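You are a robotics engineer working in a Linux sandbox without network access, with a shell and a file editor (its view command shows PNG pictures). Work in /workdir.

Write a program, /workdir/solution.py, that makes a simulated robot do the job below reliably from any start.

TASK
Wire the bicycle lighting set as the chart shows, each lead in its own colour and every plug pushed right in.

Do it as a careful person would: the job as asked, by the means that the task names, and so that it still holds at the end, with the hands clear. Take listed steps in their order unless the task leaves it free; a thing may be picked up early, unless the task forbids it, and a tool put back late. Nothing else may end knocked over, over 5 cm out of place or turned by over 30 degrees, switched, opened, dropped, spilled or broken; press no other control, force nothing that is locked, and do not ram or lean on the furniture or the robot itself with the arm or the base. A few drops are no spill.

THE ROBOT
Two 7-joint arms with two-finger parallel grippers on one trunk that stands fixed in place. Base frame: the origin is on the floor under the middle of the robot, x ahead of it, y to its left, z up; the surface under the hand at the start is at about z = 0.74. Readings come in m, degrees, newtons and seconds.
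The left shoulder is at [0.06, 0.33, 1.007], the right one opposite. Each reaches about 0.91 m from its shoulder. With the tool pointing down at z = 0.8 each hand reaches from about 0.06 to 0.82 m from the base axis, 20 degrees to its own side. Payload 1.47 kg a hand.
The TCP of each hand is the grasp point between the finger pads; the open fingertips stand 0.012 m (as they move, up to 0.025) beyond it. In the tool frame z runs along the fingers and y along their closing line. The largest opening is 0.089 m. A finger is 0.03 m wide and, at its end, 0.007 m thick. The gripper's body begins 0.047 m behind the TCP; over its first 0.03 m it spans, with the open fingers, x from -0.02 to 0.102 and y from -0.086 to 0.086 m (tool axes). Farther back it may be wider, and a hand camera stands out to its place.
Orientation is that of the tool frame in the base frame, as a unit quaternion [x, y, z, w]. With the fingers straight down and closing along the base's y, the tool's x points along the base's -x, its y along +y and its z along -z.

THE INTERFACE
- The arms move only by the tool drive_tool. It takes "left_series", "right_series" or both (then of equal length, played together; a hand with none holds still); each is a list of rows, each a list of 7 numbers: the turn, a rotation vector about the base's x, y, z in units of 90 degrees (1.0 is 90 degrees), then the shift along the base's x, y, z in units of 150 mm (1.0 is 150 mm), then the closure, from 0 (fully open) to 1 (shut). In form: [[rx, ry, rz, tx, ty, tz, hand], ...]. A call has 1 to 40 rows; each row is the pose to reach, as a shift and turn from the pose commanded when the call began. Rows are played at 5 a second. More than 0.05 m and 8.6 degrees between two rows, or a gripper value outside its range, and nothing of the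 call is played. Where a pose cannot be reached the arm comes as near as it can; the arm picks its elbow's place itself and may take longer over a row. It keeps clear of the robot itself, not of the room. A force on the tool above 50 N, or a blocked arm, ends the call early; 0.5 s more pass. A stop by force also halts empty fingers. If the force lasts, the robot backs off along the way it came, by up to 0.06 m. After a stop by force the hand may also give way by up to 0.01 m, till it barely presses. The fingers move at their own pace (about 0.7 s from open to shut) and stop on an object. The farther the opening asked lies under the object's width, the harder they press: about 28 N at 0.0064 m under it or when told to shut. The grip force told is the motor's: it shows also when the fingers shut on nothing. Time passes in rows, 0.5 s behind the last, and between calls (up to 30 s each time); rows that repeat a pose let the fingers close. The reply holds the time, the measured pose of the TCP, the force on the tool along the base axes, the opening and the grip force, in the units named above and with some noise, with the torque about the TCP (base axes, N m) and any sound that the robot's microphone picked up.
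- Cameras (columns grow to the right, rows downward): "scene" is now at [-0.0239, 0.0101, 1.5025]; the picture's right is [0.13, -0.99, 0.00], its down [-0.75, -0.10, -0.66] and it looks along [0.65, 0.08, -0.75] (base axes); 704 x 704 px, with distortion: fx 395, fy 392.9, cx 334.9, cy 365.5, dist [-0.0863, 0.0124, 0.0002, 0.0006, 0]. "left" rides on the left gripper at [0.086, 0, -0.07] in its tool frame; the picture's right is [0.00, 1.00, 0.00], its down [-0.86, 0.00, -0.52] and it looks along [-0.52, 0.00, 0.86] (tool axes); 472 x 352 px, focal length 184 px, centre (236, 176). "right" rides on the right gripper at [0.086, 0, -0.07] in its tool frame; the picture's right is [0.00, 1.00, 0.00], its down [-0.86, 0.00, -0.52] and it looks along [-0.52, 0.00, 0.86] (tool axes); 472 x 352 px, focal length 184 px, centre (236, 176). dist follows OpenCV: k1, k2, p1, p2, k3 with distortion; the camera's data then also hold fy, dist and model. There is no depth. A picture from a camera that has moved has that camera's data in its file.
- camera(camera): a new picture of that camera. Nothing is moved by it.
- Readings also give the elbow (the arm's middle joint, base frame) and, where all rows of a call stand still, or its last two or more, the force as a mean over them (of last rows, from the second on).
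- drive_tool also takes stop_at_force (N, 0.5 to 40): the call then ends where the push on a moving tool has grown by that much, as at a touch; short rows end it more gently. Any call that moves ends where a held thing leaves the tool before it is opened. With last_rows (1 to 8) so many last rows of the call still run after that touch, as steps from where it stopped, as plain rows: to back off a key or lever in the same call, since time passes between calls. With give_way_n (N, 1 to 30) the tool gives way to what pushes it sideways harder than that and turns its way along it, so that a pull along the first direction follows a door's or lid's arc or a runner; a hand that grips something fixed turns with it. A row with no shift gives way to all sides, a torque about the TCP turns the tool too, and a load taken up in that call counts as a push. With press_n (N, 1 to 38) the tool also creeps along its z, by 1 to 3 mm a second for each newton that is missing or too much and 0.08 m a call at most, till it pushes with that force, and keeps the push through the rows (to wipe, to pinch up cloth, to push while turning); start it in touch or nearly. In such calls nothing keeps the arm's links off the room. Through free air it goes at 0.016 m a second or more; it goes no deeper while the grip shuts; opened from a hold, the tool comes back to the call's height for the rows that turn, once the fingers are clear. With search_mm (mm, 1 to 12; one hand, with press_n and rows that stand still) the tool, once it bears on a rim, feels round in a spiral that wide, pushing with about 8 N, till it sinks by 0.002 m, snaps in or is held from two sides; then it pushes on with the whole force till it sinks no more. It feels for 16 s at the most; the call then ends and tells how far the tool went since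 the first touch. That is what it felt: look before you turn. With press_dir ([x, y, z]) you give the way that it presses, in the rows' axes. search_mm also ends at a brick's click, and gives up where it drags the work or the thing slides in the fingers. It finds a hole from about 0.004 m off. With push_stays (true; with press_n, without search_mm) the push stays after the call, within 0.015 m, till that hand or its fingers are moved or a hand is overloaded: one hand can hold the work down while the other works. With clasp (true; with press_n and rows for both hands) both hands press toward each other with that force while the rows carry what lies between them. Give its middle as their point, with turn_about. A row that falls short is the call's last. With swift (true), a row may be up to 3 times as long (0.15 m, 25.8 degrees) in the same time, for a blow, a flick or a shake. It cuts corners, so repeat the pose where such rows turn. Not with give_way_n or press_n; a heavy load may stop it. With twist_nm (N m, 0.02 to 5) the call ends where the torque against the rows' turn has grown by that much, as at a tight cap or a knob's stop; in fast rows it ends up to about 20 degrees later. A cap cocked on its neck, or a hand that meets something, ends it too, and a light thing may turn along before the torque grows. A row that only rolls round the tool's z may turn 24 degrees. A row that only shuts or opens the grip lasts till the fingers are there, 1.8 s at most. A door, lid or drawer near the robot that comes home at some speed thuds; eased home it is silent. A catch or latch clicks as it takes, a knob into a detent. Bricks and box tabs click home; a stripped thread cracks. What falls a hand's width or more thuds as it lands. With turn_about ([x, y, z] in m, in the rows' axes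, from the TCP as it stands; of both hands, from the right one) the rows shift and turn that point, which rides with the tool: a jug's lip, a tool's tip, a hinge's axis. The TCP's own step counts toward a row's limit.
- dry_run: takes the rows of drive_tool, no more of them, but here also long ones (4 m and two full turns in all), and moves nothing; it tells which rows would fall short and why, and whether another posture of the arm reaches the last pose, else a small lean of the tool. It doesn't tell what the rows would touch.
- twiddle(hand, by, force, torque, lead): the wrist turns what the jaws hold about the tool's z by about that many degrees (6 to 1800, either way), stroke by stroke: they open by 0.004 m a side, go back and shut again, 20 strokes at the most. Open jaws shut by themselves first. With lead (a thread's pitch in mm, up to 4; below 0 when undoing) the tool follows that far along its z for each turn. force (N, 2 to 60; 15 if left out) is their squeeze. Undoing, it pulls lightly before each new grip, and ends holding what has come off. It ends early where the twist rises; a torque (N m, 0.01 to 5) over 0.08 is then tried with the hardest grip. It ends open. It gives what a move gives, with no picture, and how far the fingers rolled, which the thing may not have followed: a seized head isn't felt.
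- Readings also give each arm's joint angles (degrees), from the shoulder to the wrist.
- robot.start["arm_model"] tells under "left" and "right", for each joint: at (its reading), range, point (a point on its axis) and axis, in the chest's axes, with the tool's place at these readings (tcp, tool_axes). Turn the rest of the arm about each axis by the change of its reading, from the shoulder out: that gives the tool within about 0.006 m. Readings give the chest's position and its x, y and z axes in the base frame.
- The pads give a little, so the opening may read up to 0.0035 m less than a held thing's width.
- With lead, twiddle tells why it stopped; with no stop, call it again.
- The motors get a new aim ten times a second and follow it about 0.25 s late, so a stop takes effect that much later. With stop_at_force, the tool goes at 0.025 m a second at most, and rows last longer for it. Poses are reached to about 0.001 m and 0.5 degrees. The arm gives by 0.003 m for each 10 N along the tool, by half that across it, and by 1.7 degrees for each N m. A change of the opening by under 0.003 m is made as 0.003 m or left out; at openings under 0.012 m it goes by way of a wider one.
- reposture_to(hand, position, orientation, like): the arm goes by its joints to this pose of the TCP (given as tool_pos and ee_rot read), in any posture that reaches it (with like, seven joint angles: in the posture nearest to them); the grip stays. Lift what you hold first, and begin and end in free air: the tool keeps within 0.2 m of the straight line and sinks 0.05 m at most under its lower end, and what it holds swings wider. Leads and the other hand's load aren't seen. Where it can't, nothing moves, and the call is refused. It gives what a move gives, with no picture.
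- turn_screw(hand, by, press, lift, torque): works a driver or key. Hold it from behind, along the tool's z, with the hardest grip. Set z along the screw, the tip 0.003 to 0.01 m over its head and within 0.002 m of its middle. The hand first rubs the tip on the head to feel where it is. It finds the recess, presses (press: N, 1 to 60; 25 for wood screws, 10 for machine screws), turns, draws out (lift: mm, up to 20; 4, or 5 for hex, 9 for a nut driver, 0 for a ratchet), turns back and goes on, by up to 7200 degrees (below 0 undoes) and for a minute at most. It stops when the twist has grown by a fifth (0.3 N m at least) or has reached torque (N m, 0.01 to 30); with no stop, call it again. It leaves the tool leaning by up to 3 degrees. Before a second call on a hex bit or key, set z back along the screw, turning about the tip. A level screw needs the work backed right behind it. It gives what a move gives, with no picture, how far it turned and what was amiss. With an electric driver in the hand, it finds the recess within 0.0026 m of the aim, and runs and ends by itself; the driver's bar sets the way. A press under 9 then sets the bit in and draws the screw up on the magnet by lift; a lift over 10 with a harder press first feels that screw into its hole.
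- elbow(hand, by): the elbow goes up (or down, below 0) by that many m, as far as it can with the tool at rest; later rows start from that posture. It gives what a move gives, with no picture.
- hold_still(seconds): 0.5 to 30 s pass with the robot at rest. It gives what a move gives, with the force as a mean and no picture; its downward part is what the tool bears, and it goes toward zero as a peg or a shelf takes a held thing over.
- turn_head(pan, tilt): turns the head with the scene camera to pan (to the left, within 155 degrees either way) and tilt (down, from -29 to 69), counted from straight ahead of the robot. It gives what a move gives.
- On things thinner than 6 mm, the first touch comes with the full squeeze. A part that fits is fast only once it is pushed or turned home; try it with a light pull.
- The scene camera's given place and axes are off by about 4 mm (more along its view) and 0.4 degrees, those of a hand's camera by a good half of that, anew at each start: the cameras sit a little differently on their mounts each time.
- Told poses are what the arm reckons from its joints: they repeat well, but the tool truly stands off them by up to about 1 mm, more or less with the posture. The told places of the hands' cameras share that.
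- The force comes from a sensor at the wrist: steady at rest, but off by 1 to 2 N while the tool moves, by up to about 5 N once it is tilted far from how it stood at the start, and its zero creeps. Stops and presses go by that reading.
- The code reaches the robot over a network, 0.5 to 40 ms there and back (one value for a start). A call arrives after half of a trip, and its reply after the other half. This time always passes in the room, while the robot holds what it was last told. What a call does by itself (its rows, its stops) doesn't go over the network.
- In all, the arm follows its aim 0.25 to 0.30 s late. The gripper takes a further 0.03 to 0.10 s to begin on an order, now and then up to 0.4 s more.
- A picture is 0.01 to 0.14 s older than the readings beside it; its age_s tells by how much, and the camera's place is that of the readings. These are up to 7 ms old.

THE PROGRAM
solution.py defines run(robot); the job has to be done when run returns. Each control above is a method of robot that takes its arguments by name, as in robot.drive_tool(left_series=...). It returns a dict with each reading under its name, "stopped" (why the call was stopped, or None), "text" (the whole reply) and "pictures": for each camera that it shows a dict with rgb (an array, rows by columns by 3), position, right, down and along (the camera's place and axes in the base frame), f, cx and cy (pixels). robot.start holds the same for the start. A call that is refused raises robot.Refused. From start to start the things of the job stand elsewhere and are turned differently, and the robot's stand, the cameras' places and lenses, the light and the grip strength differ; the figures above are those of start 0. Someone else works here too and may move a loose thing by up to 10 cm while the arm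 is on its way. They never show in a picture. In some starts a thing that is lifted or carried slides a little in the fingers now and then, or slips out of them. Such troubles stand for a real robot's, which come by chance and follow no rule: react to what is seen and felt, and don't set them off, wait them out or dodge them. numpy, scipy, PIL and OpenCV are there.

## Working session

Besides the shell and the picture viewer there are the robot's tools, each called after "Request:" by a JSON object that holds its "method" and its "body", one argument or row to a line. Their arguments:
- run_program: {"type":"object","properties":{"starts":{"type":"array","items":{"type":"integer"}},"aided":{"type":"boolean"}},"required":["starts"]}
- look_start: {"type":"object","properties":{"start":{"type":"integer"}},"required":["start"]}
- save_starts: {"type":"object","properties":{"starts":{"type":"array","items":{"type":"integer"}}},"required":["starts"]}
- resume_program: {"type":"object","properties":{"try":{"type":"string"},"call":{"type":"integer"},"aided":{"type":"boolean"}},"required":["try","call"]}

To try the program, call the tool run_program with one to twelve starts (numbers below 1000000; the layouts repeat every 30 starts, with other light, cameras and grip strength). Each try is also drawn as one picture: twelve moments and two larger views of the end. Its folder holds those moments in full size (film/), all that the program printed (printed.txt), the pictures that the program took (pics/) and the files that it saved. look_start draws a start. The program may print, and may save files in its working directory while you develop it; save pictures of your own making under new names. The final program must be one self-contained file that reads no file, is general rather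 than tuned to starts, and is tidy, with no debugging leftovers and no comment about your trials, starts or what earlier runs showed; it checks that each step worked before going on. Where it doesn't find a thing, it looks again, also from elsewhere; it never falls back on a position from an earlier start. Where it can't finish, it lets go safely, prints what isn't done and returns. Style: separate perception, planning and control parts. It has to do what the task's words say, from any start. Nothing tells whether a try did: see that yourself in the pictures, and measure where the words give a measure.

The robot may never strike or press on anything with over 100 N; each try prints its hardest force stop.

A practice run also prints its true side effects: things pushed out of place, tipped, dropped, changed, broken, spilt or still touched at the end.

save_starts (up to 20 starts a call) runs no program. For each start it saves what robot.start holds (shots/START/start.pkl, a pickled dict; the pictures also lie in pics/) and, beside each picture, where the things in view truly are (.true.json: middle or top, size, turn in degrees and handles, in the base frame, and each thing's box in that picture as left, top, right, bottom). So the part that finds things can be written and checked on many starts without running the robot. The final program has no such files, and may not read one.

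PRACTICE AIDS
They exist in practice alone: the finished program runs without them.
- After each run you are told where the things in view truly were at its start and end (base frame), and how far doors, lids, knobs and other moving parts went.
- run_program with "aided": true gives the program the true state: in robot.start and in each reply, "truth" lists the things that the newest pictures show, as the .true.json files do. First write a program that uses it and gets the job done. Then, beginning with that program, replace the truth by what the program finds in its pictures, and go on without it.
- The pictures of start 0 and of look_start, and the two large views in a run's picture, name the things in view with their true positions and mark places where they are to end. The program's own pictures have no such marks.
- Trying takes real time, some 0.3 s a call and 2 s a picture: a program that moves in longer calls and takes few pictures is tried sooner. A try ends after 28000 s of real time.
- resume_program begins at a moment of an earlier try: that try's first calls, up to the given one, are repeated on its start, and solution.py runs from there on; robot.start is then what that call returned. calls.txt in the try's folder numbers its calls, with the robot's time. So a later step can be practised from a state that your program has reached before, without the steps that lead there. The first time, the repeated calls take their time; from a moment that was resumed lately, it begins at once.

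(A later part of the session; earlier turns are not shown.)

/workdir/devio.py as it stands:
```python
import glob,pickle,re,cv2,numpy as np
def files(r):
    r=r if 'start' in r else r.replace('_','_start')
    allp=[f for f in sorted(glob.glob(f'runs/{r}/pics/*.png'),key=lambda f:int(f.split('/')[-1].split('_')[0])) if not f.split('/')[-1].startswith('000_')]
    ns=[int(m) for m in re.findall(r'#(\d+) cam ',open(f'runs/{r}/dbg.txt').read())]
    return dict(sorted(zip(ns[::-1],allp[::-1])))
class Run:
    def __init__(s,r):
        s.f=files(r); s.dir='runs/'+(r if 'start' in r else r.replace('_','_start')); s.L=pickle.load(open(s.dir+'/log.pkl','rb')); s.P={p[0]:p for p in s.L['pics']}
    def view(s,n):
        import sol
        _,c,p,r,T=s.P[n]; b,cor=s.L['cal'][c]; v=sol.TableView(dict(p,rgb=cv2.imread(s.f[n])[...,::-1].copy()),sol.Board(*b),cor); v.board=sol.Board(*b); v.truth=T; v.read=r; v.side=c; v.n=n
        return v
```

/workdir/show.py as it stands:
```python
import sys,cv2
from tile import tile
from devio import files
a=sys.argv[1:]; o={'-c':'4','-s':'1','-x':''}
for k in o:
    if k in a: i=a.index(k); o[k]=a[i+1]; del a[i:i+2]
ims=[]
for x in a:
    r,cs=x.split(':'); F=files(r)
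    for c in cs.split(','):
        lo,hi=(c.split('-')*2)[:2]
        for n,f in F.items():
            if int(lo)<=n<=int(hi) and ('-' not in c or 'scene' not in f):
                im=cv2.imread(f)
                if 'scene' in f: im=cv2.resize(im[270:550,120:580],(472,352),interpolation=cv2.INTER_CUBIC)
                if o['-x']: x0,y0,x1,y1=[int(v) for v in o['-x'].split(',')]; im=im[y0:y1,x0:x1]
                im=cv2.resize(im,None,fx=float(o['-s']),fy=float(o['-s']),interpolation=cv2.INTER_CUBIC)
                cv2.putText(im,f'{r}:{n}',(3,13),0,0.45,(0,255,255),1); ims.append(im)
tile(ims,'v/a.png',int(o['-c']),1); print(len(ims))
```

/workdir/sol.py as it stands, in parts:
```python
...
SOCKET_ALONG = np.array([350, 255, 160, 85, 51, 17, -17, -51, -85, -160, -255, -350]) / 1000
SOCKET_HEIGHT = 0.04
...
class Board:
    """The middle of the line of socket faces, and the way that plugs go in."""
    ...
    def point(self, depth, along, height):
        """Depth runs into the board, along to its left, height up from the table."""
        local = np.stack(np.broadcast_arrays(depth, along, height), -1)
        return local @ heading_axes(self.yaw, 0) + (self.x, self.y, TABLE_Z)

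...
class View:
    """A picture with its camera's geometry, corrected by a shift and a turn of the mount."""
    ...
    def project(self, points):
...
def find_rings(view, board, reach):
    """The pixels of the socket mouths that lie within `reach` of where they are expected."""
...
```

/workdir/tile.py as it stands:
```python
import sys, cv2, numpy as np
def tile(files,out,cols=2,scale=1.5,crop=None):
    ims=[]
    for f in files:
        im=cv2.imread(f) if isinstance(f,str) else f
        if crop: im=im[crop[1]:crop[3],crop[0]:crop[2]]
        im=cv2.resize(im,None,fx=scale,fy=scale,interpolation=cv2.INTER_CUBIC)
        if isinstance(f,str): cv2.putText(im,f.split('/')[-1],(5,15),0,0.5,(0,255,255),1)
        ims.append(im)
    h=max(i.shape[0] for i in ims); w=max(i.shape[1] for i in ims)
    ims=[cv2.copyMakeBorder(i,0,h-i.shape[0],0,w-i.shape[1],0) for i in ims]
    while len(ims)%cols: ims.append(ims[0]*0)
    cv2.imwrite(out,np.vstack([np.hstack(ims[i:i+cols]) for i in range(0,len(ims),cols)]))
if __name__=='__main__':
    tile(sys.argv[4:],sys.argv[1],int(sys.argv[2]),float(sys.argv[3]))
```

```bash
cd /workdir; grep -h "^calibrate" runs/012_start*/dbg.txt | cut -c1-220; grep "seating_gap" runs/012_start16/dbg.txt | cut -c1-120 | head -24; python show.py 012_9:321,325,333,337,340,342 -c 3; ls runs/012_start9/film
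```

```text
calibrate [[pic, pic, pic, pic], Board(718.0,-102.0,0.00)] -> [Board(708.8,-99.3,0.15), [-0.0002  0.0007 -0.0044 -0.0003 -0.001   0.0009]] 
calibrate [[pic, pic, pic, pic], Board(718.0,-102.0,0.00)] -> [Board(710.0,-102.0,-0.10), [-0.0013  0.0019 -0.0019  0.0017  0.003   0.0019]] 
calibrate [[pic, pic, pic, pic], Board(708.0,-12.0,0.30)] -> [Board(710.4,0.6,0.07), [-0.0002  0.0002 -0.0008  0.0026  0.      0.007 ]] 
calibrate [[pic, pic, pic, pic], Board(708.0,-12.0,0.30)] -> [Board(711.0,-0.9,0.25), [-0.0015  0.0025 -0.0046 -0.0026 -0.0134  0.0109]] 
calibrate [[pic, pic, pic, pic], Board(658.0,44.0,-0.30)] -> [Board(660.7,51.2,0.10), [-0.      0.0012 -0.0021 -0.0005 -0.0024 -0.0001]] 
calibrate [[pic, pic, pic, pic], Board(658.0,44.0,-0.30)] -> [Board(659.4,51.5,0.06), [-0.0007 -0.001   0.0031  0.0005 -0.0022  0.0019]] 
calibrate [[pic, pic, pic, pic], Board(606.0,46.0,0.30)] -> [Board(608.7,51.2,-0.03), [-0.0027 -0.0004 -0.0022 -0.0015 -0.0012 -0.0014]] 
calibrate [[pic, pic, pic, pic], Board(606.0,46.0,0.30)] -> [Board(609.1,49.7,-0.08), [-0.002  -0.0019 -0.0005  0.002   0.0017 -0.0028]] 
calibrate [[pic, pic, pic, pic], Board(606.0,40.0,-0.30)] -> [Board(609.6,47.9,-0.10), [ 0.0002 -0.0021  0.0042  0.0005 -0.0009 -0.0023]] 
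calibrate [[pic, pic, pic, pic], Board(606.0,40.0,-0.30)] -> [Board(610.9,50.0,-0.02), [-0.0009 -0.0023  0.001  -0.0004  0.0014  0.0021]] 
calibrate [[pic, pic, pic, pic], Board(714.0,52.0,0.30)] -> [Board(708.2,50.2,0.11), [-0.0028  0.0027 -0.0017  0.0026 -0.0068  0.0053]] 
calibrate [[pic, pic, pic, pic], Board(714.0,52.0,0.30)] -> [Board(708.2,49.5,-0.04), [-0.0006  0.0009  0.0009 -0.0034 -0.0002  0.0004]] 
calibrate [[pic, pic, pic, pic], Board(672.0,52.0,0.30)] -> [Board(658.9,50.5,-0.03), [-0.      0.002  -0.0025 -0.0003  0.0043 -0.0004]] 
calibrate [[pic, pic, pic, pic], Board(672.0,52.0,0.30)] -> [Board(659.1,50.3,0.00), [-0.0001 -0.0012  0.0012 -0.0006  0.0036 -0.0015]] 
calibrate [[pic, pic, pic, pic], Board(700.0,-50.0,-0.30)] -> [Board(710.9,-50.7,-0.03), [-0.0002  0.001   0.0029  0.0002 -0.0021  0.0023]] 
calibrate [[pic, pic, pic, pic], Board(700.0,-50.0,-0.30)] -> [Board(709.4,-49.6,-0.22), [ 0.0021  0.0011  0.0012  0.0022  0.002  -0.0067]] 
calibrate [[pic, pic, pic, pic], Board(666.0,-52.0,-0.30)] -> [Board(658.3,-49.3,0.07), [-0.0031  0.0029 -0.0015 -0.0003 -0.0005  0.0023]] 
calibrate [[pic, pic, pic, pic], Board(666.0,-52.0,-0.30)] -> [Board(658.6,-51.1,0.08), [-0.0029 -0.0008  0.0025 -0.0009 -0.0042  0.0032]] 
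calibrate [[pic, pic, pic, pic], Board(654.0,-56.0,-0.30)] -> [Board(658.9,-50.1,0.04), [-0.0002 -0.0016 -0.0004 -0.0005  0.0016 -0.0011]] 
calibrate [[pic, pic, pic, pic], Board(654.0,-56.0,-0.30)] -> [Board(660.0,-51.2,0.04), [-0.0009 -0.0031  0.0034 -0.0029  0.0029  0.0001]] 
calibrate [[pic, pic, pic, pic], Board(696.0,-4.0,-0.30)] -> [Board(710.5,-0.8,0.16), [-0.0021  0.0001 -0.0058 -0.0043 -0.0073  0.0043]] 
calibrate [[pic, pic, pic, pic], Board(696.0,-4.0,-0.30)] -> [Board(710.1,1.3,-0.04), [ 0.0021 -0.0015  0.0009 -0.0001 -0.0052  0.0014]] 
calibrate [[pic, pic, pic, pic], Board(666.0,-54.0,-0.30)] -> [Board(659.2,-49.3,0.06), [ 0.0003  0.0017 -0.0019  0.0011  0.0032  0.0017]] 
calibrate [[pic, pic, pic, pic], Board(666.0,-54.0,-0.30)] -> [Board(659.7,-50.6,0.09), [ 0.0011  0.0026  0.0001 -0.003  -0.0025  0.0004]] 
seating_gap [V78, yellow, (696.2,-52.0,780.0 y0.2 p0.0)] -> 0.0015 
seating_gap [V98, yellow, (696.2,-52.0,780.0 y0.2 p0.0)] -> 0.00225 
seating_gap [V126, yellow, (696.7,-161.0,780.0 y0.2 p0.0)] -> 0.001 
seating_gap [V148, yellow, (696.7,-161.0,780.0 y0.2 p0.0)] -> 0.00125 
seating_gap [V196, orange, (696.3,-86.0,780.0 y0.2 p0.0)] -> 0.001 
seating_gap [V218, orange, (696.3,-86.0,780.0 y0.2 p0.0)] -> 0.003 
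seating_gap [V241, orange, (696.3,-86.0,780.0 y0.2 p0.0)] -> 0.0025 
seating_gap [V268, orange, (697.5,-351.0,780.0 y0.2 p0.0)] -> 0.004 
seating_gap [V287, orange, (697.5,-351.0,780.0 y0.2 p0.0)] -> 0.00375 
seating_gap [V306, orange, (697.5,-351.0,780.0 y0.2 p0.0)] -> 0.004 
seating_gap [V537, blue, (696.1,-18.0,780.0 y0.2 p0.0)] -> 0.0015 
seating_gap [V557, blue, (696.1,-18.0,780.0 y0.2 p0.0)] -> 0.00175 
seating_gap [V611, blue, (697.1,-256.0,780.0 y0.2 p0.0)] -> 0.00275 
seating_gap [V630, blue, (697.1,-256.0,780.0 y0.2 p0.0)] -> 0.0025 
seating_gap [V698, red, (695.0,350.6,780.0 y0.1 p0.0)] -> -0.0015 
seating_gap [V768, red, (695.3,85.6,780.0 y0.1 p0.0)] -> -0.00075 
seating_gap [V797, white, (695.3,51.6,780.0 y0.1 p0.0)] -> 2.602e-18 
seating_gap [V824, white, (695.2,160.6,780.0 y0.1 p0.0)] -> -0.001 
seating_gap [V873, green, (695.1,255.6,780.0 y0.1 p0.0)] -> -0.0015 
seating_gap [V901, green, (695.9,16.0,780.0 y0.2 p0.0)] -> 0.00025 
seating_gap [V1399, orange, (697.5,-351.0,780.0 y0.2 p0.0)] -> 0.00325 
seating_gap [V1418, orange, (697.5,-351.0,780.0 y0.2 p0.0)] -> 0.00425 
seating_gap [V1437, orange, (697.5,-351.0,780.0 y0.2 p0.0)] -> 0.0035 
seating_gap [V1849, red, (695.0,350.6,780.0 y0.1 p0.0)] -> -0.00125 
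6
00_0s.png
01_43s.png
02_72s.png
03_120s.png
04_173s.png
05_246s.png
06_292s.png
07_394s.png
08_536s.png
09_665s.png
10_741s.png
11_830s.png
```

View /workdir/v/a.png

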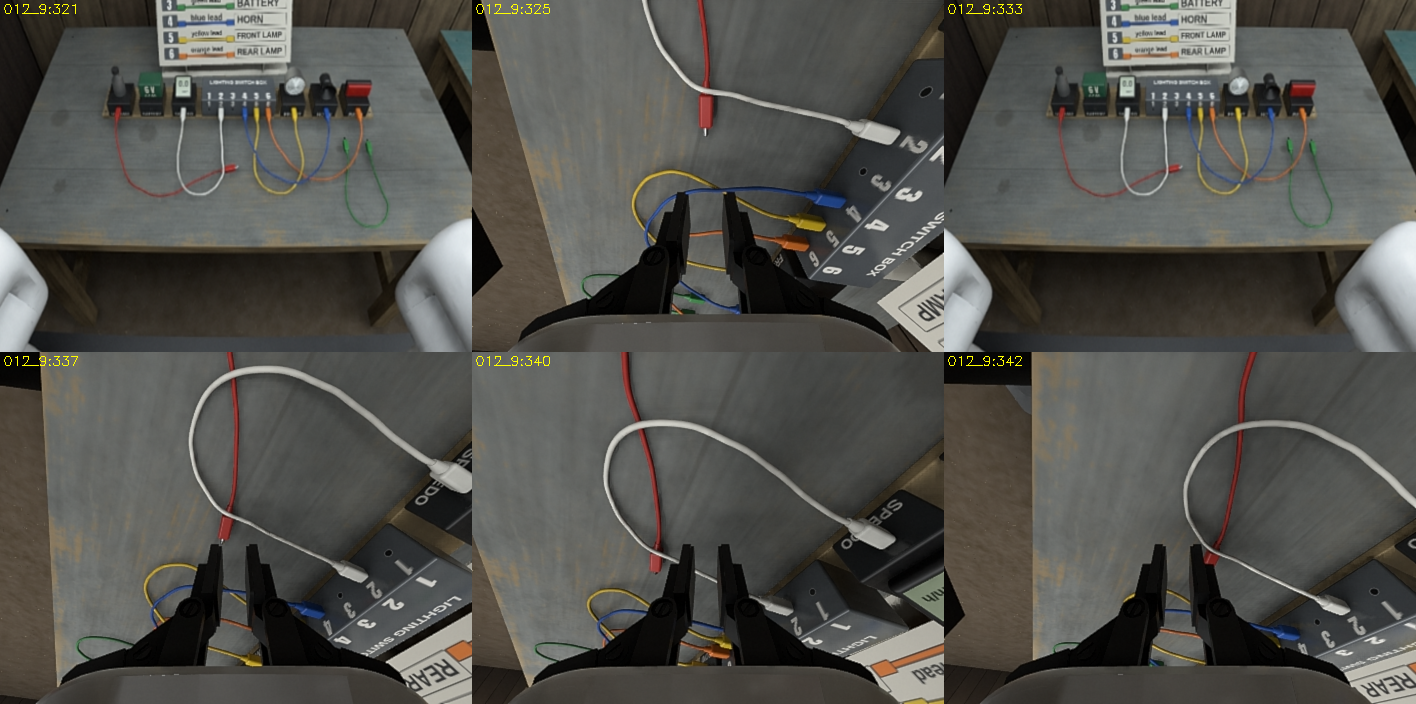

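```bash
cd /workdir; cat > t16.py <<'E'
import glob,pickle,re,os,cv2,numpy as np
from sol import *
from devio import *
if not os.path.exists('cal.pkl'):
    D=[]
    for d in sorted(glob.glob('runs/01[012]*')):
        R=Run(d[5:])
        if R.L['cal']['left'][0] is None: continue
        txt=open(d+'/dbg.txt').read()
        for side in('left','right'):
            ns=sorted(k for k,p in R.P.items() if p[1]==side)[:4]
            b,cor=R.L['cal'][side]; B=Board(*b)
            pics=[dict(R.P[n][2],rgb=cv2.imread(R.f[n])[...,::-1].copy()) for n in ns]
            S=[find_rings(View(p,cor),B,0.004) for p in pics]
            T=Board(round((b[0]-.01)/.05)*.05+.01,round(b[1]/.05)*.05,0)
            D.append((d[5:],side,[dict(p,rgb=np.zeros((1,1,3))) for p in pics],S,T,b,cor))
    pickle.dump(D,open('cal.pkl','wb'))
D=pickle.load(open('cal.pkl','rb'))
def fit(pics,S,b,w,loss='soft_l1',fs=.7):
    def e(v):
        B=Board(*v[:3]); parts=[v[3:]*w]
        for p,r in zip(pics,S):
            V=View(p,v[3:]); parts+=[V.project(B.point(0,SOCKET_ALONG[s],SOCKET_HEIGHT))-px for s,px in r.items()]
        return np.concatenate(parts)
    return least_squares(e,np.r_[b,np.zeros(6)],loss=loss,f_scale=fs,x_scale=np.r_[.003,.003,.2,[.003]*6])
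for w in([90]*6,[150]*6,[250]*6,[150,150,90,250,250,250],[250,250,150,150,150,150],[400]*6,[90,90,90,400,400,400]):
    E=[];C=[]
    for name,side,pics,S,T,b,cor in D:
        f=fit(pics,S,b,np.array(w)); B=Board(*f.x[:3]); al=SOCKET_ALONG[:7] if side=='left' else SOCKET_ALONG[5:]
        e=(B.point(0,al,0)-T.point(0,al,0))*1000; E.append([e[np.abs(e[:,0]).argmax(),0],e[0,1]]); C.append(f.x[3:])
        if w==[90]*6 and abs(E[-1][0])>1.7: print(name,side,np.round(E[-1],1),(f.x[3:]*1000).round(1),[sorted(r) for r in S],np.linalg.norm(f.fun[6:].reshape(-1,2),axis=1).round(1))
    E=np.array(E); print(w,'mean',E.mean(0).round(2),'rms',np.sqrt((E**2).mean(0)).round(2),'max',abs(E).max(0).round(1),'cor mean',(np.mean(C,0)*1000).round(1),'sd',(np.std(C,0)*1000).round(1))
E
python t16.py; python - <<'E'
import re,glob,collections
c=collections.Counter()
for d in sorted(glob.glob('/workdir/runs/01[12]*')):
    k=collections.Counter(re.findall(r"\{'press': (\d+)[^\n]*snap",open(d+'/dbg.txt').read())); c+=k; print(d[14:],dict(k),end='; ')
print(c)
E
```

```text
010_start3 right [-2.   0.9] [ 2.7 -2.   0.8  1.5  1.3  2.2] [[7, 8, 9, 10, 11], [5, 6, 9, 10, 11], [6, 7, 9], [3, 4, 6, 7, 8, 9, 10]] [0.  0.2 0.1 0.1 0.  0.1 0.1 0.1 0.1 0.3 0.1 0.  0.2 0.1 0.1 0.1 0.1 0.1
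 0.1 0.3]
011_start10 left [-1.9 -2.5] [-0.7 -0.5  0.7  2.4 -3.2  0.6] [[0, 1, 2, 3, 4], [0, 2, 5, 6], [2, 4, 5], [1, 2, 3, 4, 5, 6, 8, 9]] [0.1 0.1 0.1 0.1 0.2 0.2 0.1 0.1 0.1 0.1 0.1 0.1 0.2 0.2 0.2 0.1 0.1 0.1
 0.1 0.2]
011_start11 left [-2.   0.5] [-0.8  0.8  0.2 -1.8 -2.1 -2.6] [[0, 1, 2, 3, 4], [1, 2, 5, 6], [2, 4, 5], [2, 3, 4, 5, 7, 8]] [0.2 0.1 0.2 0.1 0.1 0.1 0.1 0.2 0.2 0.1 0.1 0.1 0.  0.1 0.  0.  0.1 0.1]
011_start13 left [-1.8 -0.2] [-0.2  0.4 -2.7 -0.4 -5.3  1.7] [[0, 1, 2, 3, 4], [0, 1, 2, 5], [2, 4, 5], [1, 2, 3, 4, 5, 8, 9]] [0.1 0.  0.1 0.2 0.2 0.1 0.2 0.2 0.1 0.3 0.1 0.1 0.1 0.1 0.1 0.1 0.2 0.
 0.2]
011_start14 left [-2.1  0.7] [ 0.5  0.5  1.3  1.5 -4.4  8.7] [[0, 1, 2, 3, 4], [0, 2, 4, 5, 6], [2, 4, 5], [2, 3, 4, 5, 6, 8, 9]] [0.4 0.1 0.2 0.2 0.3 0.1 0.4 0.7 0.3 0.3 0.3 0.1 0.1 0.1 0.2 0.1 0.1 0.1
 0.1 0.1]
012_start15 left [-2.1  0.7] [-0.2  0.7 -4.4 -0.3 -1.   0.9] [[0, 1, 2, 3, 4], [0, 1, 2, 5, 6], [2, 4, 5, 6], [2, 3, 4, 5, 7, 8, 9]] [0.1 0.2 0.1 0.1 0.  0.1 0.8 0.1 0.1 0.1 0.3 0.2 0.2 0.3 0.4 0.2 0.1 0.1
 0.  0.  0.1]
012_start16 right [ 2.5 -0.9] [ -1.5   2.5  -4.5  -2.5 -13.4  10.9] [[7, 8, 9, 10, 11], [6, 9, 10, 11], [6, 7, 9, 10], [2, 3, 4, 6, 7, 8, 9, 10]] [0.9 0.8 0.8 1.1 1.4 0.7 0.6 0.6 0.8 1.  0.2 0.3 0.2 0.3 0.2 0.  0.1 0.1
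 0.2 0.1 0.3]
012_start20 left [-2.5  0.2] [-2.8  2.7 -1.7  2.7 -6.8  5.4] [[0, 1, 2, 3, 4], [0, 1, 2, 5, 6], [2, 4, 5], [1, 2, 3, 4, 5, 7, 8]] [0.3 0.1 0.2 0.2 0.3 0.2 0.2 0.2 0.1 0.1 0.3 0.1 0.3 0.2 0.2 0.1 0.1 0.1
 0.2 0.1]
012_start20 right [-2.  -0.5] [-0.6  0.9  0.9 -3.4 -0.2  0.4] [[7, 8, 9, 10, 11], [5, 6, 8, 9, 11], [6, 7, 9, 10], [3, 4, 6, 7, 8, 9, 10]] [0.1 0.1 0.1 0.2 0.3 0.4 0.4 3.7 0.2 0.2 0.  0.1 0.1 0.2 0.1 0.2 0.1 0.1
 0.1 0.1 0.2]
012_start23 right [-1.9  0.4] [ 2.1  1.1  1.2  2.2  2.  -6.7] [[7, 8, 9, 10, 11], [5, 6, 9, 10, 11], [6, 7, 9, 10], [2, 3, 6, 7, 8, 9, 10]] [1.  0.9 0.7 0.6 0.7 0.5 0.4 0.3 0.2 0.2 0.4 0.1 0.2 0.3 0.2 0.5 0.1 0.1
 0.1 0.2 0.2]
012_start24 left [-2.1  0.5] [-3.3  3.  -1.4 -0.8 -0.6  2.3] [[0, 1, 2, 3, 4], [0, 1, 2, 5, 6], [2, 4, 5, 6], [2, 3, 4, 5, 7, 8, 9]] [0.3 0.2 0.3 0.1 0.2 0.3 0.3 0.1 0.2 0.2 0.2 0.2 0.3 0.9 0.  0.  0.1 0.1
 0.1 0.1 0.3]
[90, 90, 90, 90, 90, 90] mean [-0.5   0.04] rms [1.21 1.03] max [2.5 2.5] cor mean [-0.2 -0.2 -0.3 -0.8 -0.8  1.1] sd [1.4 1.7 3.  1.9 3.4 3.4]
[150, 150, 150, 150, 150, 150] mean [-0.47  0.02] rms [1.2  1.04] max [2.4 2.5] cor mean [-0.2 -0.2 -0.3 -0.5 -0.7  1. ] sd [1.3 1.7 3.  1.4 3.  3.1]
[250, 250, 250, 250, 250, 250] mean [-0.46  0.  ] rms [1.18 1.05] max [2.2 2.5] cor mean [-0.2 -0.3 -0.3 -0.3 -0.5  0.8] sd [1.3 1.7 3.  0.8 2.4 2.7]
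[150, 150, 90, 250, 250, 250] mean [-0.46  0.  ] rms [1.19 1.05] max [2.2 2.5] cor mean [-0.2 -0.3 -0.3 -0.3 -0.5  0.8] sd [1.3 1.7 3.  0.8 2.4 2.7]
[250, 250, 150, 150, 150, 150] mean [-0.47  0.02] rms [1.2  1.03] max [2.4 2.5] cor mean [-0.2 -0.2 -0.3 -0.6 -0.7  1. ] sd [1.3 1.6 3.  1.5 3.  3.1]
[400, 400, 400, 400, 400, 400] mean [-0.45 -0.01] rms [1.22 1.07] max [2.4 2.5] cor mean [-0.1 -0.3 -0.3 -0.2 -0.3  0.6] sd [1.2 1.7 3.  0.5 1.7 2.1]
[90, 90, 90, 400, 400, 400] mean [-0.44 -0.02] rms [1.22 1.08] max [2.4 2.5] cor mean [-0.1 -0.3 -0.3 -0.1 -0.3  0.6] sd [1.4 1.8 3.  0.3 1.7 2.2]
011_start10 {'32': 2, '20': 10}; 011_start11 {'20': 7, '32': 5}; 011_start12 {'20': 9, '32': 3}; 011_start13 {'20': 10, '32': 2}; 011_start14 {'20': 10, '32': 1, '10': 1}; 011_start2 {'32': 7, '20': 5}; 011_start4 {'20': 12}; 011_start5 {'32': 3, '20': 9}; 011_start6 {'20': 8, '32': 4}; 011_start7 {'20': 8, '32': 4}; 011_start8 {'20': 9, '32': 2, '10': 1}; 011_start9 {}; 012_start15 {'32': 3, '20': 9}; 012_start16 {'20': 11, '32': 2}; 012_start17 {'20': 10, '32': 2}; 012_start18 {'20': 9, '32': 3}; 012_start19 {'20': 9, '32': 3}; 012_start20 {'20': 11, '32': 1}; 012_start21 {'20': 11, '32': 1}; 012_start23 {'20': 11, '32': 1}; 012_start24 {'20': 11, '32': 1}; 012_start25 {'20': 10, '32': 2}; 012_start26 {'20': 9, '32': 3}; 012_start9 {'20': 9}; Counter({'20': 217, '32': 55, '10': 2})
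```

```bash
cd /workdir; for r in 15 18; do python lg.py 012_$r | grep -n "the left\|the right\|fingers" | cut -c1-260; done; grep -B7 "didn't get through (None)" runs/012_start15/dbg.txt runs/012_start18/dbg.txt -h | grep -v "^survey\|^order" | cut -c1-170 | head -60; grep -h "dry \[(" runs/012_*/dbg.txt | cut -c1-250
```

```text
21:S479 inspect [] => the left hand didn't get through (None)
22:S479 inspect [] => the left hand didn't get through (None)
23:S479 inspect [] => the left hand didn't get through (None)
24:S479 inspect [] => the left hand didn't get through (None)
25:S479 inspect [] => the left hand didn't get through (None) => all leads are in
14:S340 W(red, left0/72, (493,115,746 y33), 0 CH => the fingers can't get at the red plug
17:S399 W(red, left0/72, (472,320,746 y46), 0 => the left arm can't carry the red plug that wa
18:S407 W(red, left0/72, (472,321,746 y46), 0 => the left arm can't carry the red plug that wa
22:S484 W(green, left0/72, (408,108,746 y37), 1  => the left hand didn't get through (None)
  #520 t1106 drive l  p [688.4, -48.3, 860.8] F [-0.1, -0.9, 0.1] w 22.1 J [20, 68, 39, 36, -137]  
  #521 cam left
seating_gap [V521, white, (693.7,-48.3,780.0 y0.2 p0.0)] -> 0.00075 
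  #522 dry [('left hand would fall short', 'row 1 (row 1: the arm is stretched; short by 0.019 m and 0.0 degrees; no clear posture reaches the last pose from here; it doe
  #523 t1108 drive l  p [621.9, -47.9, 929.9] F [-0.1, -1.0, -0.1] w 22.1 J [8, 49, 47, 65, -128]  
  #524 t1111 repos l {'like': [56, 54, -40, 53, 32, 82, -155]} p [622.4, -83.0, 931.4] F [-0.5, -0.9, 0.1] w 22.1 J [56, 52, -37, 55, -154]  
  #525 t1112 drive l  p [671.8, -80.4, 875.6] F [0.2, -0.8, -0.6] w 22.1 J [40, 73, -30, 20, -149]  
>>> trying again: the left hand didn't get through (None)
--
  #541 t1128 drive l  p [687.6, -49.0, 860.9] F [0.2, -0.8, 0.2] w 22.1 J [20, 68, 40, 36, -137]  
  #542 cam left
seating_gap [V542, white, (693.7,-48.3,780.0 y0.2 p0.0)] -> 0.0005 
  #543 dry [('left hand would fall short', 'row 1 (row 1: the arm is stretched; short by 0.021 m and 0.0 degrees; no clear posture reaches the last pose from here; it doe
  #544 t1130 drive l  p [622.4, -48.5, 930.0] F [-0.1, -1.0, 0.3] w 22.1 J [9, 50, 47, 64, -128]  
  #545 t1133 repos l {'like': [56, 54, -40, 53, 32, 82, -155]} p [622.7, -82.9, 930.4] F [0.1, -1.0, 0.1] w 22.1 J [56, 52, -37, 54, -154]  
  #546 t1135 drive l  p [671.7, -81.3, 877.0] F [0.2, -1.1, 0.4] w 22.1 J [40, 73, -30, 20, -150]  
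>>> trying again: the left hand didn't get through (None)
--
  #562 t1151 drive l  p [688.4, -49.0, 860.5] F [0.0, -1.0, 0.3] w 22.1 J [20, 68, 40, 37, -137]  
  #563 cam left
seating_gap [V563, white, (693.7,-48.3,780.0 y0.2 p0.0)] -> 0.00075 
  #564 dry [('left hand would fall short', 'row 1 (row 1: the arm is stretched; short by 0.021 m and 0.0 degrees; no clear posture reaches the last pose from here; it doe
  #565 t1153 drive l  p [621.5, -48.7, 930.3] F [0.1, -1.0, 0.2] w 22.1 J [9, 49, 47, 65, -128]  
  #566 t1155 repos l {'like': [56, 54, -40, 53, 32, 82, -155]} p [621.9, -82.9, 930.4] F [0.2, -0.7, 0.3] w 22.1 J [56, 52, -37, 55, -154]  
  #567 t1157 drive l  p [671.2, -80.9, 878.1] F [0.0, -1.1, 0.4] w 22.1 J [40, 73, -32, 20, -150]  
>>> trying again: the left hand didn't get through (None)
--
  #583 t1172 drive l  p [687.8, -48.6, 861.0] F [0.1, -0.9, 0.4] w 22.1 J [19, 67, 40, 38, -137]  
  #584 cam left
seating_gap [V584, white, (693.7,-48.3,780.0 y0.2 p0.0)] -> 0.00075 
  #585 dry [('left hand would fall short', 'row 1 (row 1: the arm is stretched; short by 0.022 m and 0.0 degrees; no clear posture reaches the last pose from here; it doe
  #586 t1174 drive l  p [622.2, -48.8, 930.0] F [0.1, -0.9, 0.2] w 22.1 J [9, 50, 47, 64, -128]  
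  #587 t1176 repos l {'like': [56, 54, -40, 53, 32, 82, -155]} p [622.1, -82.7, 930.4] F [0.2, -1.0, 0.3] w 22.1 J [56, 52, -37, 55, -154]  
  #588 t1178 drive l  p [670.8, -81.3, 877.8] F [-0.1, -0.6, 0.3] w 22.1 J [40, 72, -31, 21, -150]  
>>> trying again: the left hand didn't get through (None)
--
  #604 t1194 drive l  p [687.9, -47.8, 861.9] F [0.1, -0.9, 0.5] w 22.1 J [19, 67, 40, 38, -137]  
  #605 cam left
seating_gap [V605, white, (693.7,-48.3,780.0 y0.2 p0.0)] -> 0.00025 
  #606 dry [('left hand would fall short', 'row 1 (row 1: the arm is stretched; short by 0.02 m and 0.0 degrees; no clear posture reaches the last pose from here; it does
  #607 t1196 drive l  p [621.4, -48.1, 929.6] F [0.0, -1.1, 0.3] w 22.1 J [9, 49, 47, 65, -128]  
  #608 t1199 repos l {'like': [56, 54, -40, 53, 32, 82, -155]} p [622.3, -83.0, 930.3] F [0.0, -0.6, 0.2] w 22.1 J [56, 52, -38, 55, -154]  
  #609 t1200 drive l  p [671.2, -80.6, 878.5] F [0.1, -0.7, 0.7] w 22.1 J [41, 72, -32, 21, -150]  
>>> trying again: the left hand didn't get through (None)
--
pick [, Wiring(green, left0/72, (408.4,108.4,746.5 y37.2 p0.0), 1), (597.8,306.2,780.0 y-0.0 p0.0)] -> [left, Grip(3.5,-21.3,p-6.3)] 
  #499 t1122 drive l {'stop_': 5} p [558.3, 300.1, 835.2] F [-0.2, -0.2, -0.2] w 13.2 J [-171, -13, 174, 127, -175]  
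putting_back [, , Wiring(green, left0/72, (408.4,108.4,746.5 y37.2 p0.0), 1)] -> (438.9,105.6,746.5 y29.9 p0.0) 
  #500 t1135 drive l {'stop_': 5} p [433.7, 103.4, 781.9] F [-0.4, 0.4, -0.1] w 12.9 J [-117, -14, 151, 138, -116]  
  #501 t1137 drive l {'stop_': 4} p [434.2, 102.0, 768.3] F [-0.3, 0.0, 0.1] w 12.9 J [-118, -16, 152, 138, -119]  
  #502 t1138 drive l  p [434.2, 102.0, 768.4] F [-0.3, 0.0, 0.2] w 22.1 J [-118, -16, 152, 138, -119]  
  #503 t1142 drive l {'stop_': 4} p [434.3, 102.4, 828.7] F [-0.3, 0.2, -0.1] w 22.1 J [-114, -6, 147, 137, -115]  
>>> trying again: the left hand didn't get through (None)
  #522 dry [('left hand would fall short', 'row 1 (row 1: the arm is stretched; short by 0.019 m and 0.0 degrees; no clear posture reaches the last pose from here; it does with the tool turned by [-11.0, -11.0, -1.0] degrees about the base axes')]
  #543 dry [('left hand would fall short', 'row 1 (row 1: the arm is stretched; short by 0.021 m and 0.0 degrees; no clear posture reaches the last pose from here; it does with the tool turned by [-11.0, -11.0, -1.0] degrees about the base axes')]
  #564 dry [('left hand would fall short', 'row 1 (row 1: the arm is stretched; short by 0.021 m and 0.0 degrees; no clear posture reaches the last pose from here; it does with the tool turned by [-11.0, -11.0, -1.0] degrees about the base axes')]
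  #585 dry [('left hand would fall short', 'row 1 (row 1: the arm is stretched; short by 0.022 m and 0.0 degrees; no clear posture reaches the last pose from here; it does with the tool turned by [-11.0, -11.0, -1.0] degrees about the base axes')]
  #606 dry [('left hand would fall short', 'row 1 (row 1: the arm is stretched; short by 0.02 m and 0.0 degrees; no clear posture reaches the last pose from here; it does with the tool turned by [-11.0, -11.0, -1.0] degrees about the base axes)')]
  #404 dry [('left hand would fall short', 'row 8, 9, 10 (row 8: joint 1, 7 at its end (1 is at the shoulder); short by 0.005 m and 2.0 degrees; another posture of the arm reaches the last pose)')]
  #412 dry [('left hand would fall short', 'row 7, 8, 9 (row 7: joint 1, 7 at its end (1 is at the shoulder); short by 0.005 m and 2.0 degrees; another posture of the arm reaches the last pose)')]
```

```bash
cd /workdir; for r in 16 23; do sed -n '/#18 /,/#32 /p' runs/012_start$r/dbg.txt | cut -c1-150; done; python - <<'E'
from devio import *
import numpy as np
from scipy.spatial.transform import Rotation as Ro
for r in('012_16','012_23','012_19'):
    R=Run(r)
    for side in('left','right'):
      for n in sorted(k for k,p in R.P.items() if p[1]==side)[:4]:
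        _,c,p,rd,T=R.P[n]; M=Ro.from_quat(rd[side+'_ee_rot']).as_matrix()
        off=(np.array(p['position'])-rd[side+'_tool_pos'])@M; al=np.array(p['along'])@M; ri=np.array(p['right'])@M
        print(r,side,n,p.get('age_s'),(off*1000).round(1),al.round(3),ri.round(3),np.round(rd[side+'_joint angles']))
E
```

```text
  #18 t36 repos l {'like': [-75, -7, 40, 123, 5, 63, -153]} p [441.1, 599.0, 960.0] F [0.1, 0.2, -0.1] w 88.9 J [-70, -5, 35, 124, -150]  
calibrate [[pic, pic, pic, pic], Board(708.0,-12.0,0.30)] -> [Board(710.4,0.6,0.07), [-0.0002  0.0002 -0.0008  0.0026  0.      0.007 ]] 
  #19 t39 repos r {'like': [11, -5, 0, 140, 0, 45, -159]} p [589.6, -272.5, 930.2] F [-0.3, 0.0, -0.2] w 88.9 J [-12, 0, 18, 134, -140]  
  #20 t41 drive r  p [589.4, -272.4, 839.9] F [-0.4, -0.1, -0.3] w 88.9 J [-7, 13, 10, 133, -112]  
  #21 cam right
  #22 dry []
  #23 t42 drive r  p [618.8, -212.6, 824.9] F [-0.2, -0.4, 0.1] w 88.9 J [-20, 27, 33, 115, -160]  
  #24 cam right
  #25 dry []
  #26 t45 drive r  p [618.7, -112.0, 825.2] F [-0.2, -0.1, -0.2] w 88.9 J [10, 33, 18, 98, -88]  
  #27 cam right
  #28 dry []
  #29 t48 drive r  p [654.3, -63.0, 824.9] F [-0.2, -0.3, 0.2] w 88.9 J [3, 41, 29, 91, -134]  
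  #30 cam right
  #31 t50 drive r  p [619.4, -63.1, 929.8] F [0.0, -0.1, -0.1] w 88.9 J [-1, 27, 34, 95, -138]  
  #32 t52 repos r {'like': [-75, -7, 40, 123, 5, 63, -153]} p [439.6, -601.0, 960.2] F [0.4, -0.8, 0.5] w 88.9 J [-71, -5, 36, 124, -150]  
  #18 t37 repos l {'like': [-75, -7, 40, 123, 5, 63, -153]} p [440.9, 599.4, 959.7] F [0.1, -0.1, 0.0] w 88.8 J [-62, -4, 28, 124, -149]  
calibrate [[pic, pic, pic, pic], Board(700.0,-50.0,-0.30)] -> [Board(710.9,-50.7,-0.03), [-0.0002  0.001   0.0029  0.0002 -0.0021  0.0023]] 
  #19 t39 repos r {'like': [7, -7, 0, 142, 0, 45, -163]} p [578.7, -309.4, 929.2] F [-0.4, -0.3, 0.1] w 88.8 J [16, -2, -13, 138, -146]  
  #20 t41 drive r  p [578.4, -308.6, 840.8] F [-0.6, -0.4, 0.3] w 88.8 J [17, 11, -19, 139, -127]  
  #21 cam right
  #22 dry []
  #23 t43 drive r  p [608.4, -249.7, 825.4] F [-0.1, -0.3, 0.0] w 88.8 J [-7, 21, 15, 120, -174]  
  #24 cam right
  #25 dry []
  #26 t46 drive r  p [610.0, -150.2, 824.7] F [-0.2, -0.6, 0.1] w 88.8 J [21, 28, 1, 105, -96]  
  #27 cam right
  #28 dry []
  #29 t48 drive r  p [646.3, -99.5, 825.1] F [-0.3, -0.3, -0.2] w 88.8 J [11, 34, 14, 99, -144]  
  #30 cam right
  #31 t50 drive r  p [611.2, -99.1, 930.1] F [-0.1, -0.3, -0.3] w 88.8 J [8, 20, 18, 102, -146]  
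  #32 t52 repos r {'like': [-75, -7, 40, 123, 5, 63, -153]} p [439.8, -600.5, 959.8] F [0.0, -0.3, -0.2] w 88.8 J [-68, -4, 33, 124, -150]  
012_16 left 7 0.128 [ 85.    0.  -69.1] [-0.517  0.001  0.856] [-0.001  1.    -0.002] [  -3.   13.    8.  132.  -60.   10. -108.]
012_16 left 10 0.124 [ 84.9   0.5 -69.1] [-0.515 -0.     0.857] [0.001 1.    0.001] [ -15.   27.   31.  114.  -27.   33. -156.]
012_16 left 13 0.121 [ 84.7  -0.7 -69.7] [-0.516 -0.001  0.857] [-0.002  1.    -0.001] [ 14.  35.  16.  95. -27.  52. -86.]
012_16 left 16 0.127 [ 84.9   0.3 -69.3] [-0.516 -0.     0.857] [-0.001  1.    -0.001] [   7.   42.   27.   88.  -32.   46. -133.]
012_16 right 21 0.132 [ 85.9   0.9 -70.4] [-0.515  0.     0.857] [-0.001  1.    -0.   ] [  -7.   13.   10.  133.  -60.    9. -112.]
012_16 right 24 0.128 [ 85.6   1.4 -70.3] [-0.517 -0.     0.856] [-0.001  1.    -0.   ] [ -20.   27.   33.  115.  -27.   32. -160.]
012_16 right 27 0.125 [ 86.4   0.9 -71.1] [-0.515 -0.002  0.857] [-0.001  1.     0.002] [ 10.  33.  18.  98. -28.  50. -88.]
012_16 right 30 0.121 [ 85.6   1.1 -70.6] [-0.516  0.001  0.857] [ 0.     1.    -0.001] [   3.   41.   29.   91.  -33.   45. -134.]
012_23 left 7 0.129 [ 85.5  -1.1 -69. ] [-0.519  0.001  0.855] [ 0.001  1.    -0.   ] [ -10.   14.   22.  131.  -65.   16. -100.]
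012_23 left 10 0.105 [ 84.8  -0.7 -69. ] [-0.519 -0.002  0.855] [-0.001  1.     0.001] [ -18.   31.   40.  112.  -35.   36. -148.]
012_23 left 13 0.13 [ 85.8  -1.4 -69.6] [-0.517 -0.001  0.856] [-0.001  1.     0.001] [ 12.  39.  24.  90. -33.  56. -80.]
012_23 left 16 0.102 [ 84.7  -1.1 -69.2] [-0.517  0.     0.856] [-0.001  1.    -0.001] [   6.   47.   34.   83.  -39.   51. -128.]
012_23 right 21 0.107 [ 84.2   0.5 -70.3] [-0.518  0.001  0.855] [ 0.001  1.    -0.001] [  17.   11.  -19.  139.  -44.    1. -127.]
012_23 right 24 0.116 [ 84.4   0.5 -70.5] [-0.518 -0.     0.855] [-0.  1. -0.] [  -7.   21.   15.  120.  -10.   28. -174.]
012_23 right 27 0.098 [ 85.2   1.9 -70.8] [-0.516 -0.001  0.856] [-0.001  1.     0.001] [ 21.  28.   1. 105. -17.  44. -96.]
012_23 right 30 0.103 [ 84.4   0.7 -70.5] [-0.518  0.     0.855] [ 0.  1. -0.] [  11.   34.   14.   99.  -20.   39. -144.]
012_19 left 7 0.024 [ 86.1  -1.4 -69.8] [-0.517 -0.001  0.856] [-0.001  1.     0.001] [   3.   -2.   -8.  152.  -76.    3. -100.]
012_19 left 10 0.046 [ 85.3  -1.2 -69.8] [-0.516 -0.003  0.856] [-0.002  1.     0.002] [  -6.    7.   16.  140.   -5.   22. -175.]
012_19 left 13 0.019 [ 87.1  -0.8 -69.5] [-0.518 -0.     0.855] [0. 1. 0.] [ 16.  15.  11. 125. -22.  40. -87.]
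012_19 left 16 0.047 [ 85.9  -1.3 -69.6] [-0.517 -0.001  0.856] [-0.001  1.     0.   ] [   8.   21.   20.  119.  -24.   32. -135.]
012_19 right 21 0.049 [ 84.7  -0.1 -70.1] [-0.518 -0.     0.855] [0. 1. 0.] [-44.  -3.  55. 150. -66.   9. -94.]
012_19 right 24 0.034 [ 84.8  -0.3 -70.6] [-0.518 -0.     0.855] [0.    1.    0.001] [ -42.   22.   62.  132.  -42.   31. -138.]
012_19 right 27 0.028 [ 84.6   1.  -70.3] [-0.517 -0.001  0.856] [-0.001  1.     0.001] [ -5.  29.  44. 113. -41.  52. -67.]
012_19 right 30 0.045 [ 84.3  -0.2 -70.6] [-0.516 -0.     0.856] [-0.001  1.    -0.001] [  -8.   39.   50.  106.  -50.   48. -112.]
```

```bash
cd /workdir; python lg.py 012_18 | sed -n '12,26p' | cut -c1-170;  sed -n '/#399 cam/,/#404/p;/#484 cam/,/#499/p' runs/012_start18/dbg.txt | grep "repos\|drive" | cut -c1-150; echo; python - <<'E'
import re,glob
# joint angles at the snap, by run and socket
for d in sorted(glob.glob('/workdir/runs/01[12]*')):
    t=open(d+'/dbg.txt').read(); o=[]
    for m in re.finditer(r"drive (\w) \{'press[^\n]* p \[([\d.]+), ([-\d.]+)[^\n]*J (\[[^\]]*\]) snap",t):
        J=eval(m[4])
        if abs(J[0])>100 or abs(J[2])>110 or abs(J[4])>173: o.append(f'{m[1]}({float(m[2]):.0f},{float(m[3]):.0f}){J}')
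    print(d[14:],*o)
E
```

```text
S285 W(white, left0/20, (440,278,746 y59), 4  True short [-0.9  0.9 -1. ] => white plug is in
S312 W(white, left0/40, (513,192,746 y63), 2  True short [-1.2  1.2  0. ] => white plug is in
S340 W(red, left0/72, (493,115,746 y33), 0 CH => the fingers can't get at the red plug
S352 S(red left0/20 (339,-15,742 y120) end (325,192,773 y122) 
S373 W(red, left0/20, (513,259,746 y29), 3  True short [-0.2  1.2  0.2] => red plug is in
S399 W(red, left0/72, (472,320,746 y46), 0 => the left arm can't carry the red plug that wa
S407 W(red, left0/72, (472,321,746 y46), 0 => the left arm can't carry the red plug that wa
S415 P(red, left0/20, (472,321,746 y46), (514,330,746 y39) 
S436 W(red, left0/72, (512,328,746 y42), 0  True short [-1.3  1.3 -0.1] => red plug is in
S463 S(green right0/20 (351,-306,742 y-108) end (286,-46,773 y-52) 
S484 W(green, left0/72, (408,108,746 y37), 1  => the left hand didn't get through (None)
S506 W(green, left0/72, (438,105,746 y13), 1  True short [-1.2  1.5  0.9] => green plug is in
S534 W(green, right0/20, (477,63,746 y-56), 5  True short [-0.6 -0.4 -0.2] => green plug is in
S534 inspect [] => all leads are in
  #400 t908 drive l  p [439.7, 600.2, 960.1] F [-0.4, 0.1, 0.2] w 22.1 J [-69, -5, 34, 124, -150]  
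  #401 t911 repos l {'like': [-80, -22, 72, 131, 24, 59, -156]} p [483.5, 357.2, 930.3] F [-0.5, 0.0, 0.1] w 22.1 J [-76, -18, 68, 129, -152]  
  #402 t913 drive l  p [505.5, 355.5, 852.6] F [-0.3, 0.1, 0.1] w 22.1 J [-114, -15, 110, 131, -151]  
  #485 t1093 drive l  p [439.6, 599.9, 960.2] F [-0.6, 0.0, 0.3] w 22.1 J [-70, -5, 35, 124, -150]  
  #486 t1095 repos l {'like': [-49, -15, 72, 129, 17, 56, -130]} p [447.8, 138.4, 930.1] F [-0.3, -0.1, 0.0] w 22.1 J [-44, -13, 68, 128, -128]  
  #487 t1098 drive l  p [447.4, 137.8, 852.6] F [-0.6, -0.1, 0.5] w 22.1 J [-46, 10, 73, 134, -106]  
  #490 t1100 drive l  p [388.2, 152.0, 827.4] F [-0.7, 0.7, -0.2] w 22.1 J [-37, -15, 70, 150, -123]  
  #492 t1101 drive l  p [443.5, 79.9, 828.4] F [-0.7, 0.4, 0.2] w 22.1 J [-82, -20, 117, 131, -121]  
  #494 t1103 drive l  p [404.1, 108.1, 819.6] F [-0.5, 0.2, 0.2] w 22.1 J [-67, -11, 103, 142, -114]  
  #495 t1104 drive l  p [404.0, 106.3, 790.0] F [0.0, 0.0, 0.3] w 22.1 J [-79, -17, 117, 142, -120]  
  #496 t1105 drive l  p [404.0, 106.3, 790.1] F [-0.1, 0.0, 0.2] w 22.1 J [-79, -17, 117, 142, -120]  
  #497 t1108 drive l {'stop_': 3.5} p [404.0, 107.9, 767.3] F [-0.5, 0.2, 0.0] w 22.1 J [-85, -21, 124, 142, -124]  
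  #498 t1109 drive l  p [404.0, 107.9, 767.3] F [-0.7, 0.0, 0.3] w 13.2 J [-85, -21, 124, 142, -124]  
  #499 t1122 drive l {'stop_': 5} p [558.3, 300.1, 835.2] F [-0.2, -0.2, -0.2] w 13.2 J [-171, -13, 174, 127, -175]  

011_start10
011_start11
011_start12
011_start13
011_start14
011_start2
011_start4
011_start5
011_start6
011_start7
011_start8
011_start9
012_start15
012_start16
012_start17
012_start18
012_start19
012_start20
012_start21
012_start23
012_start24
012_start25
012_start26
012_start9
```

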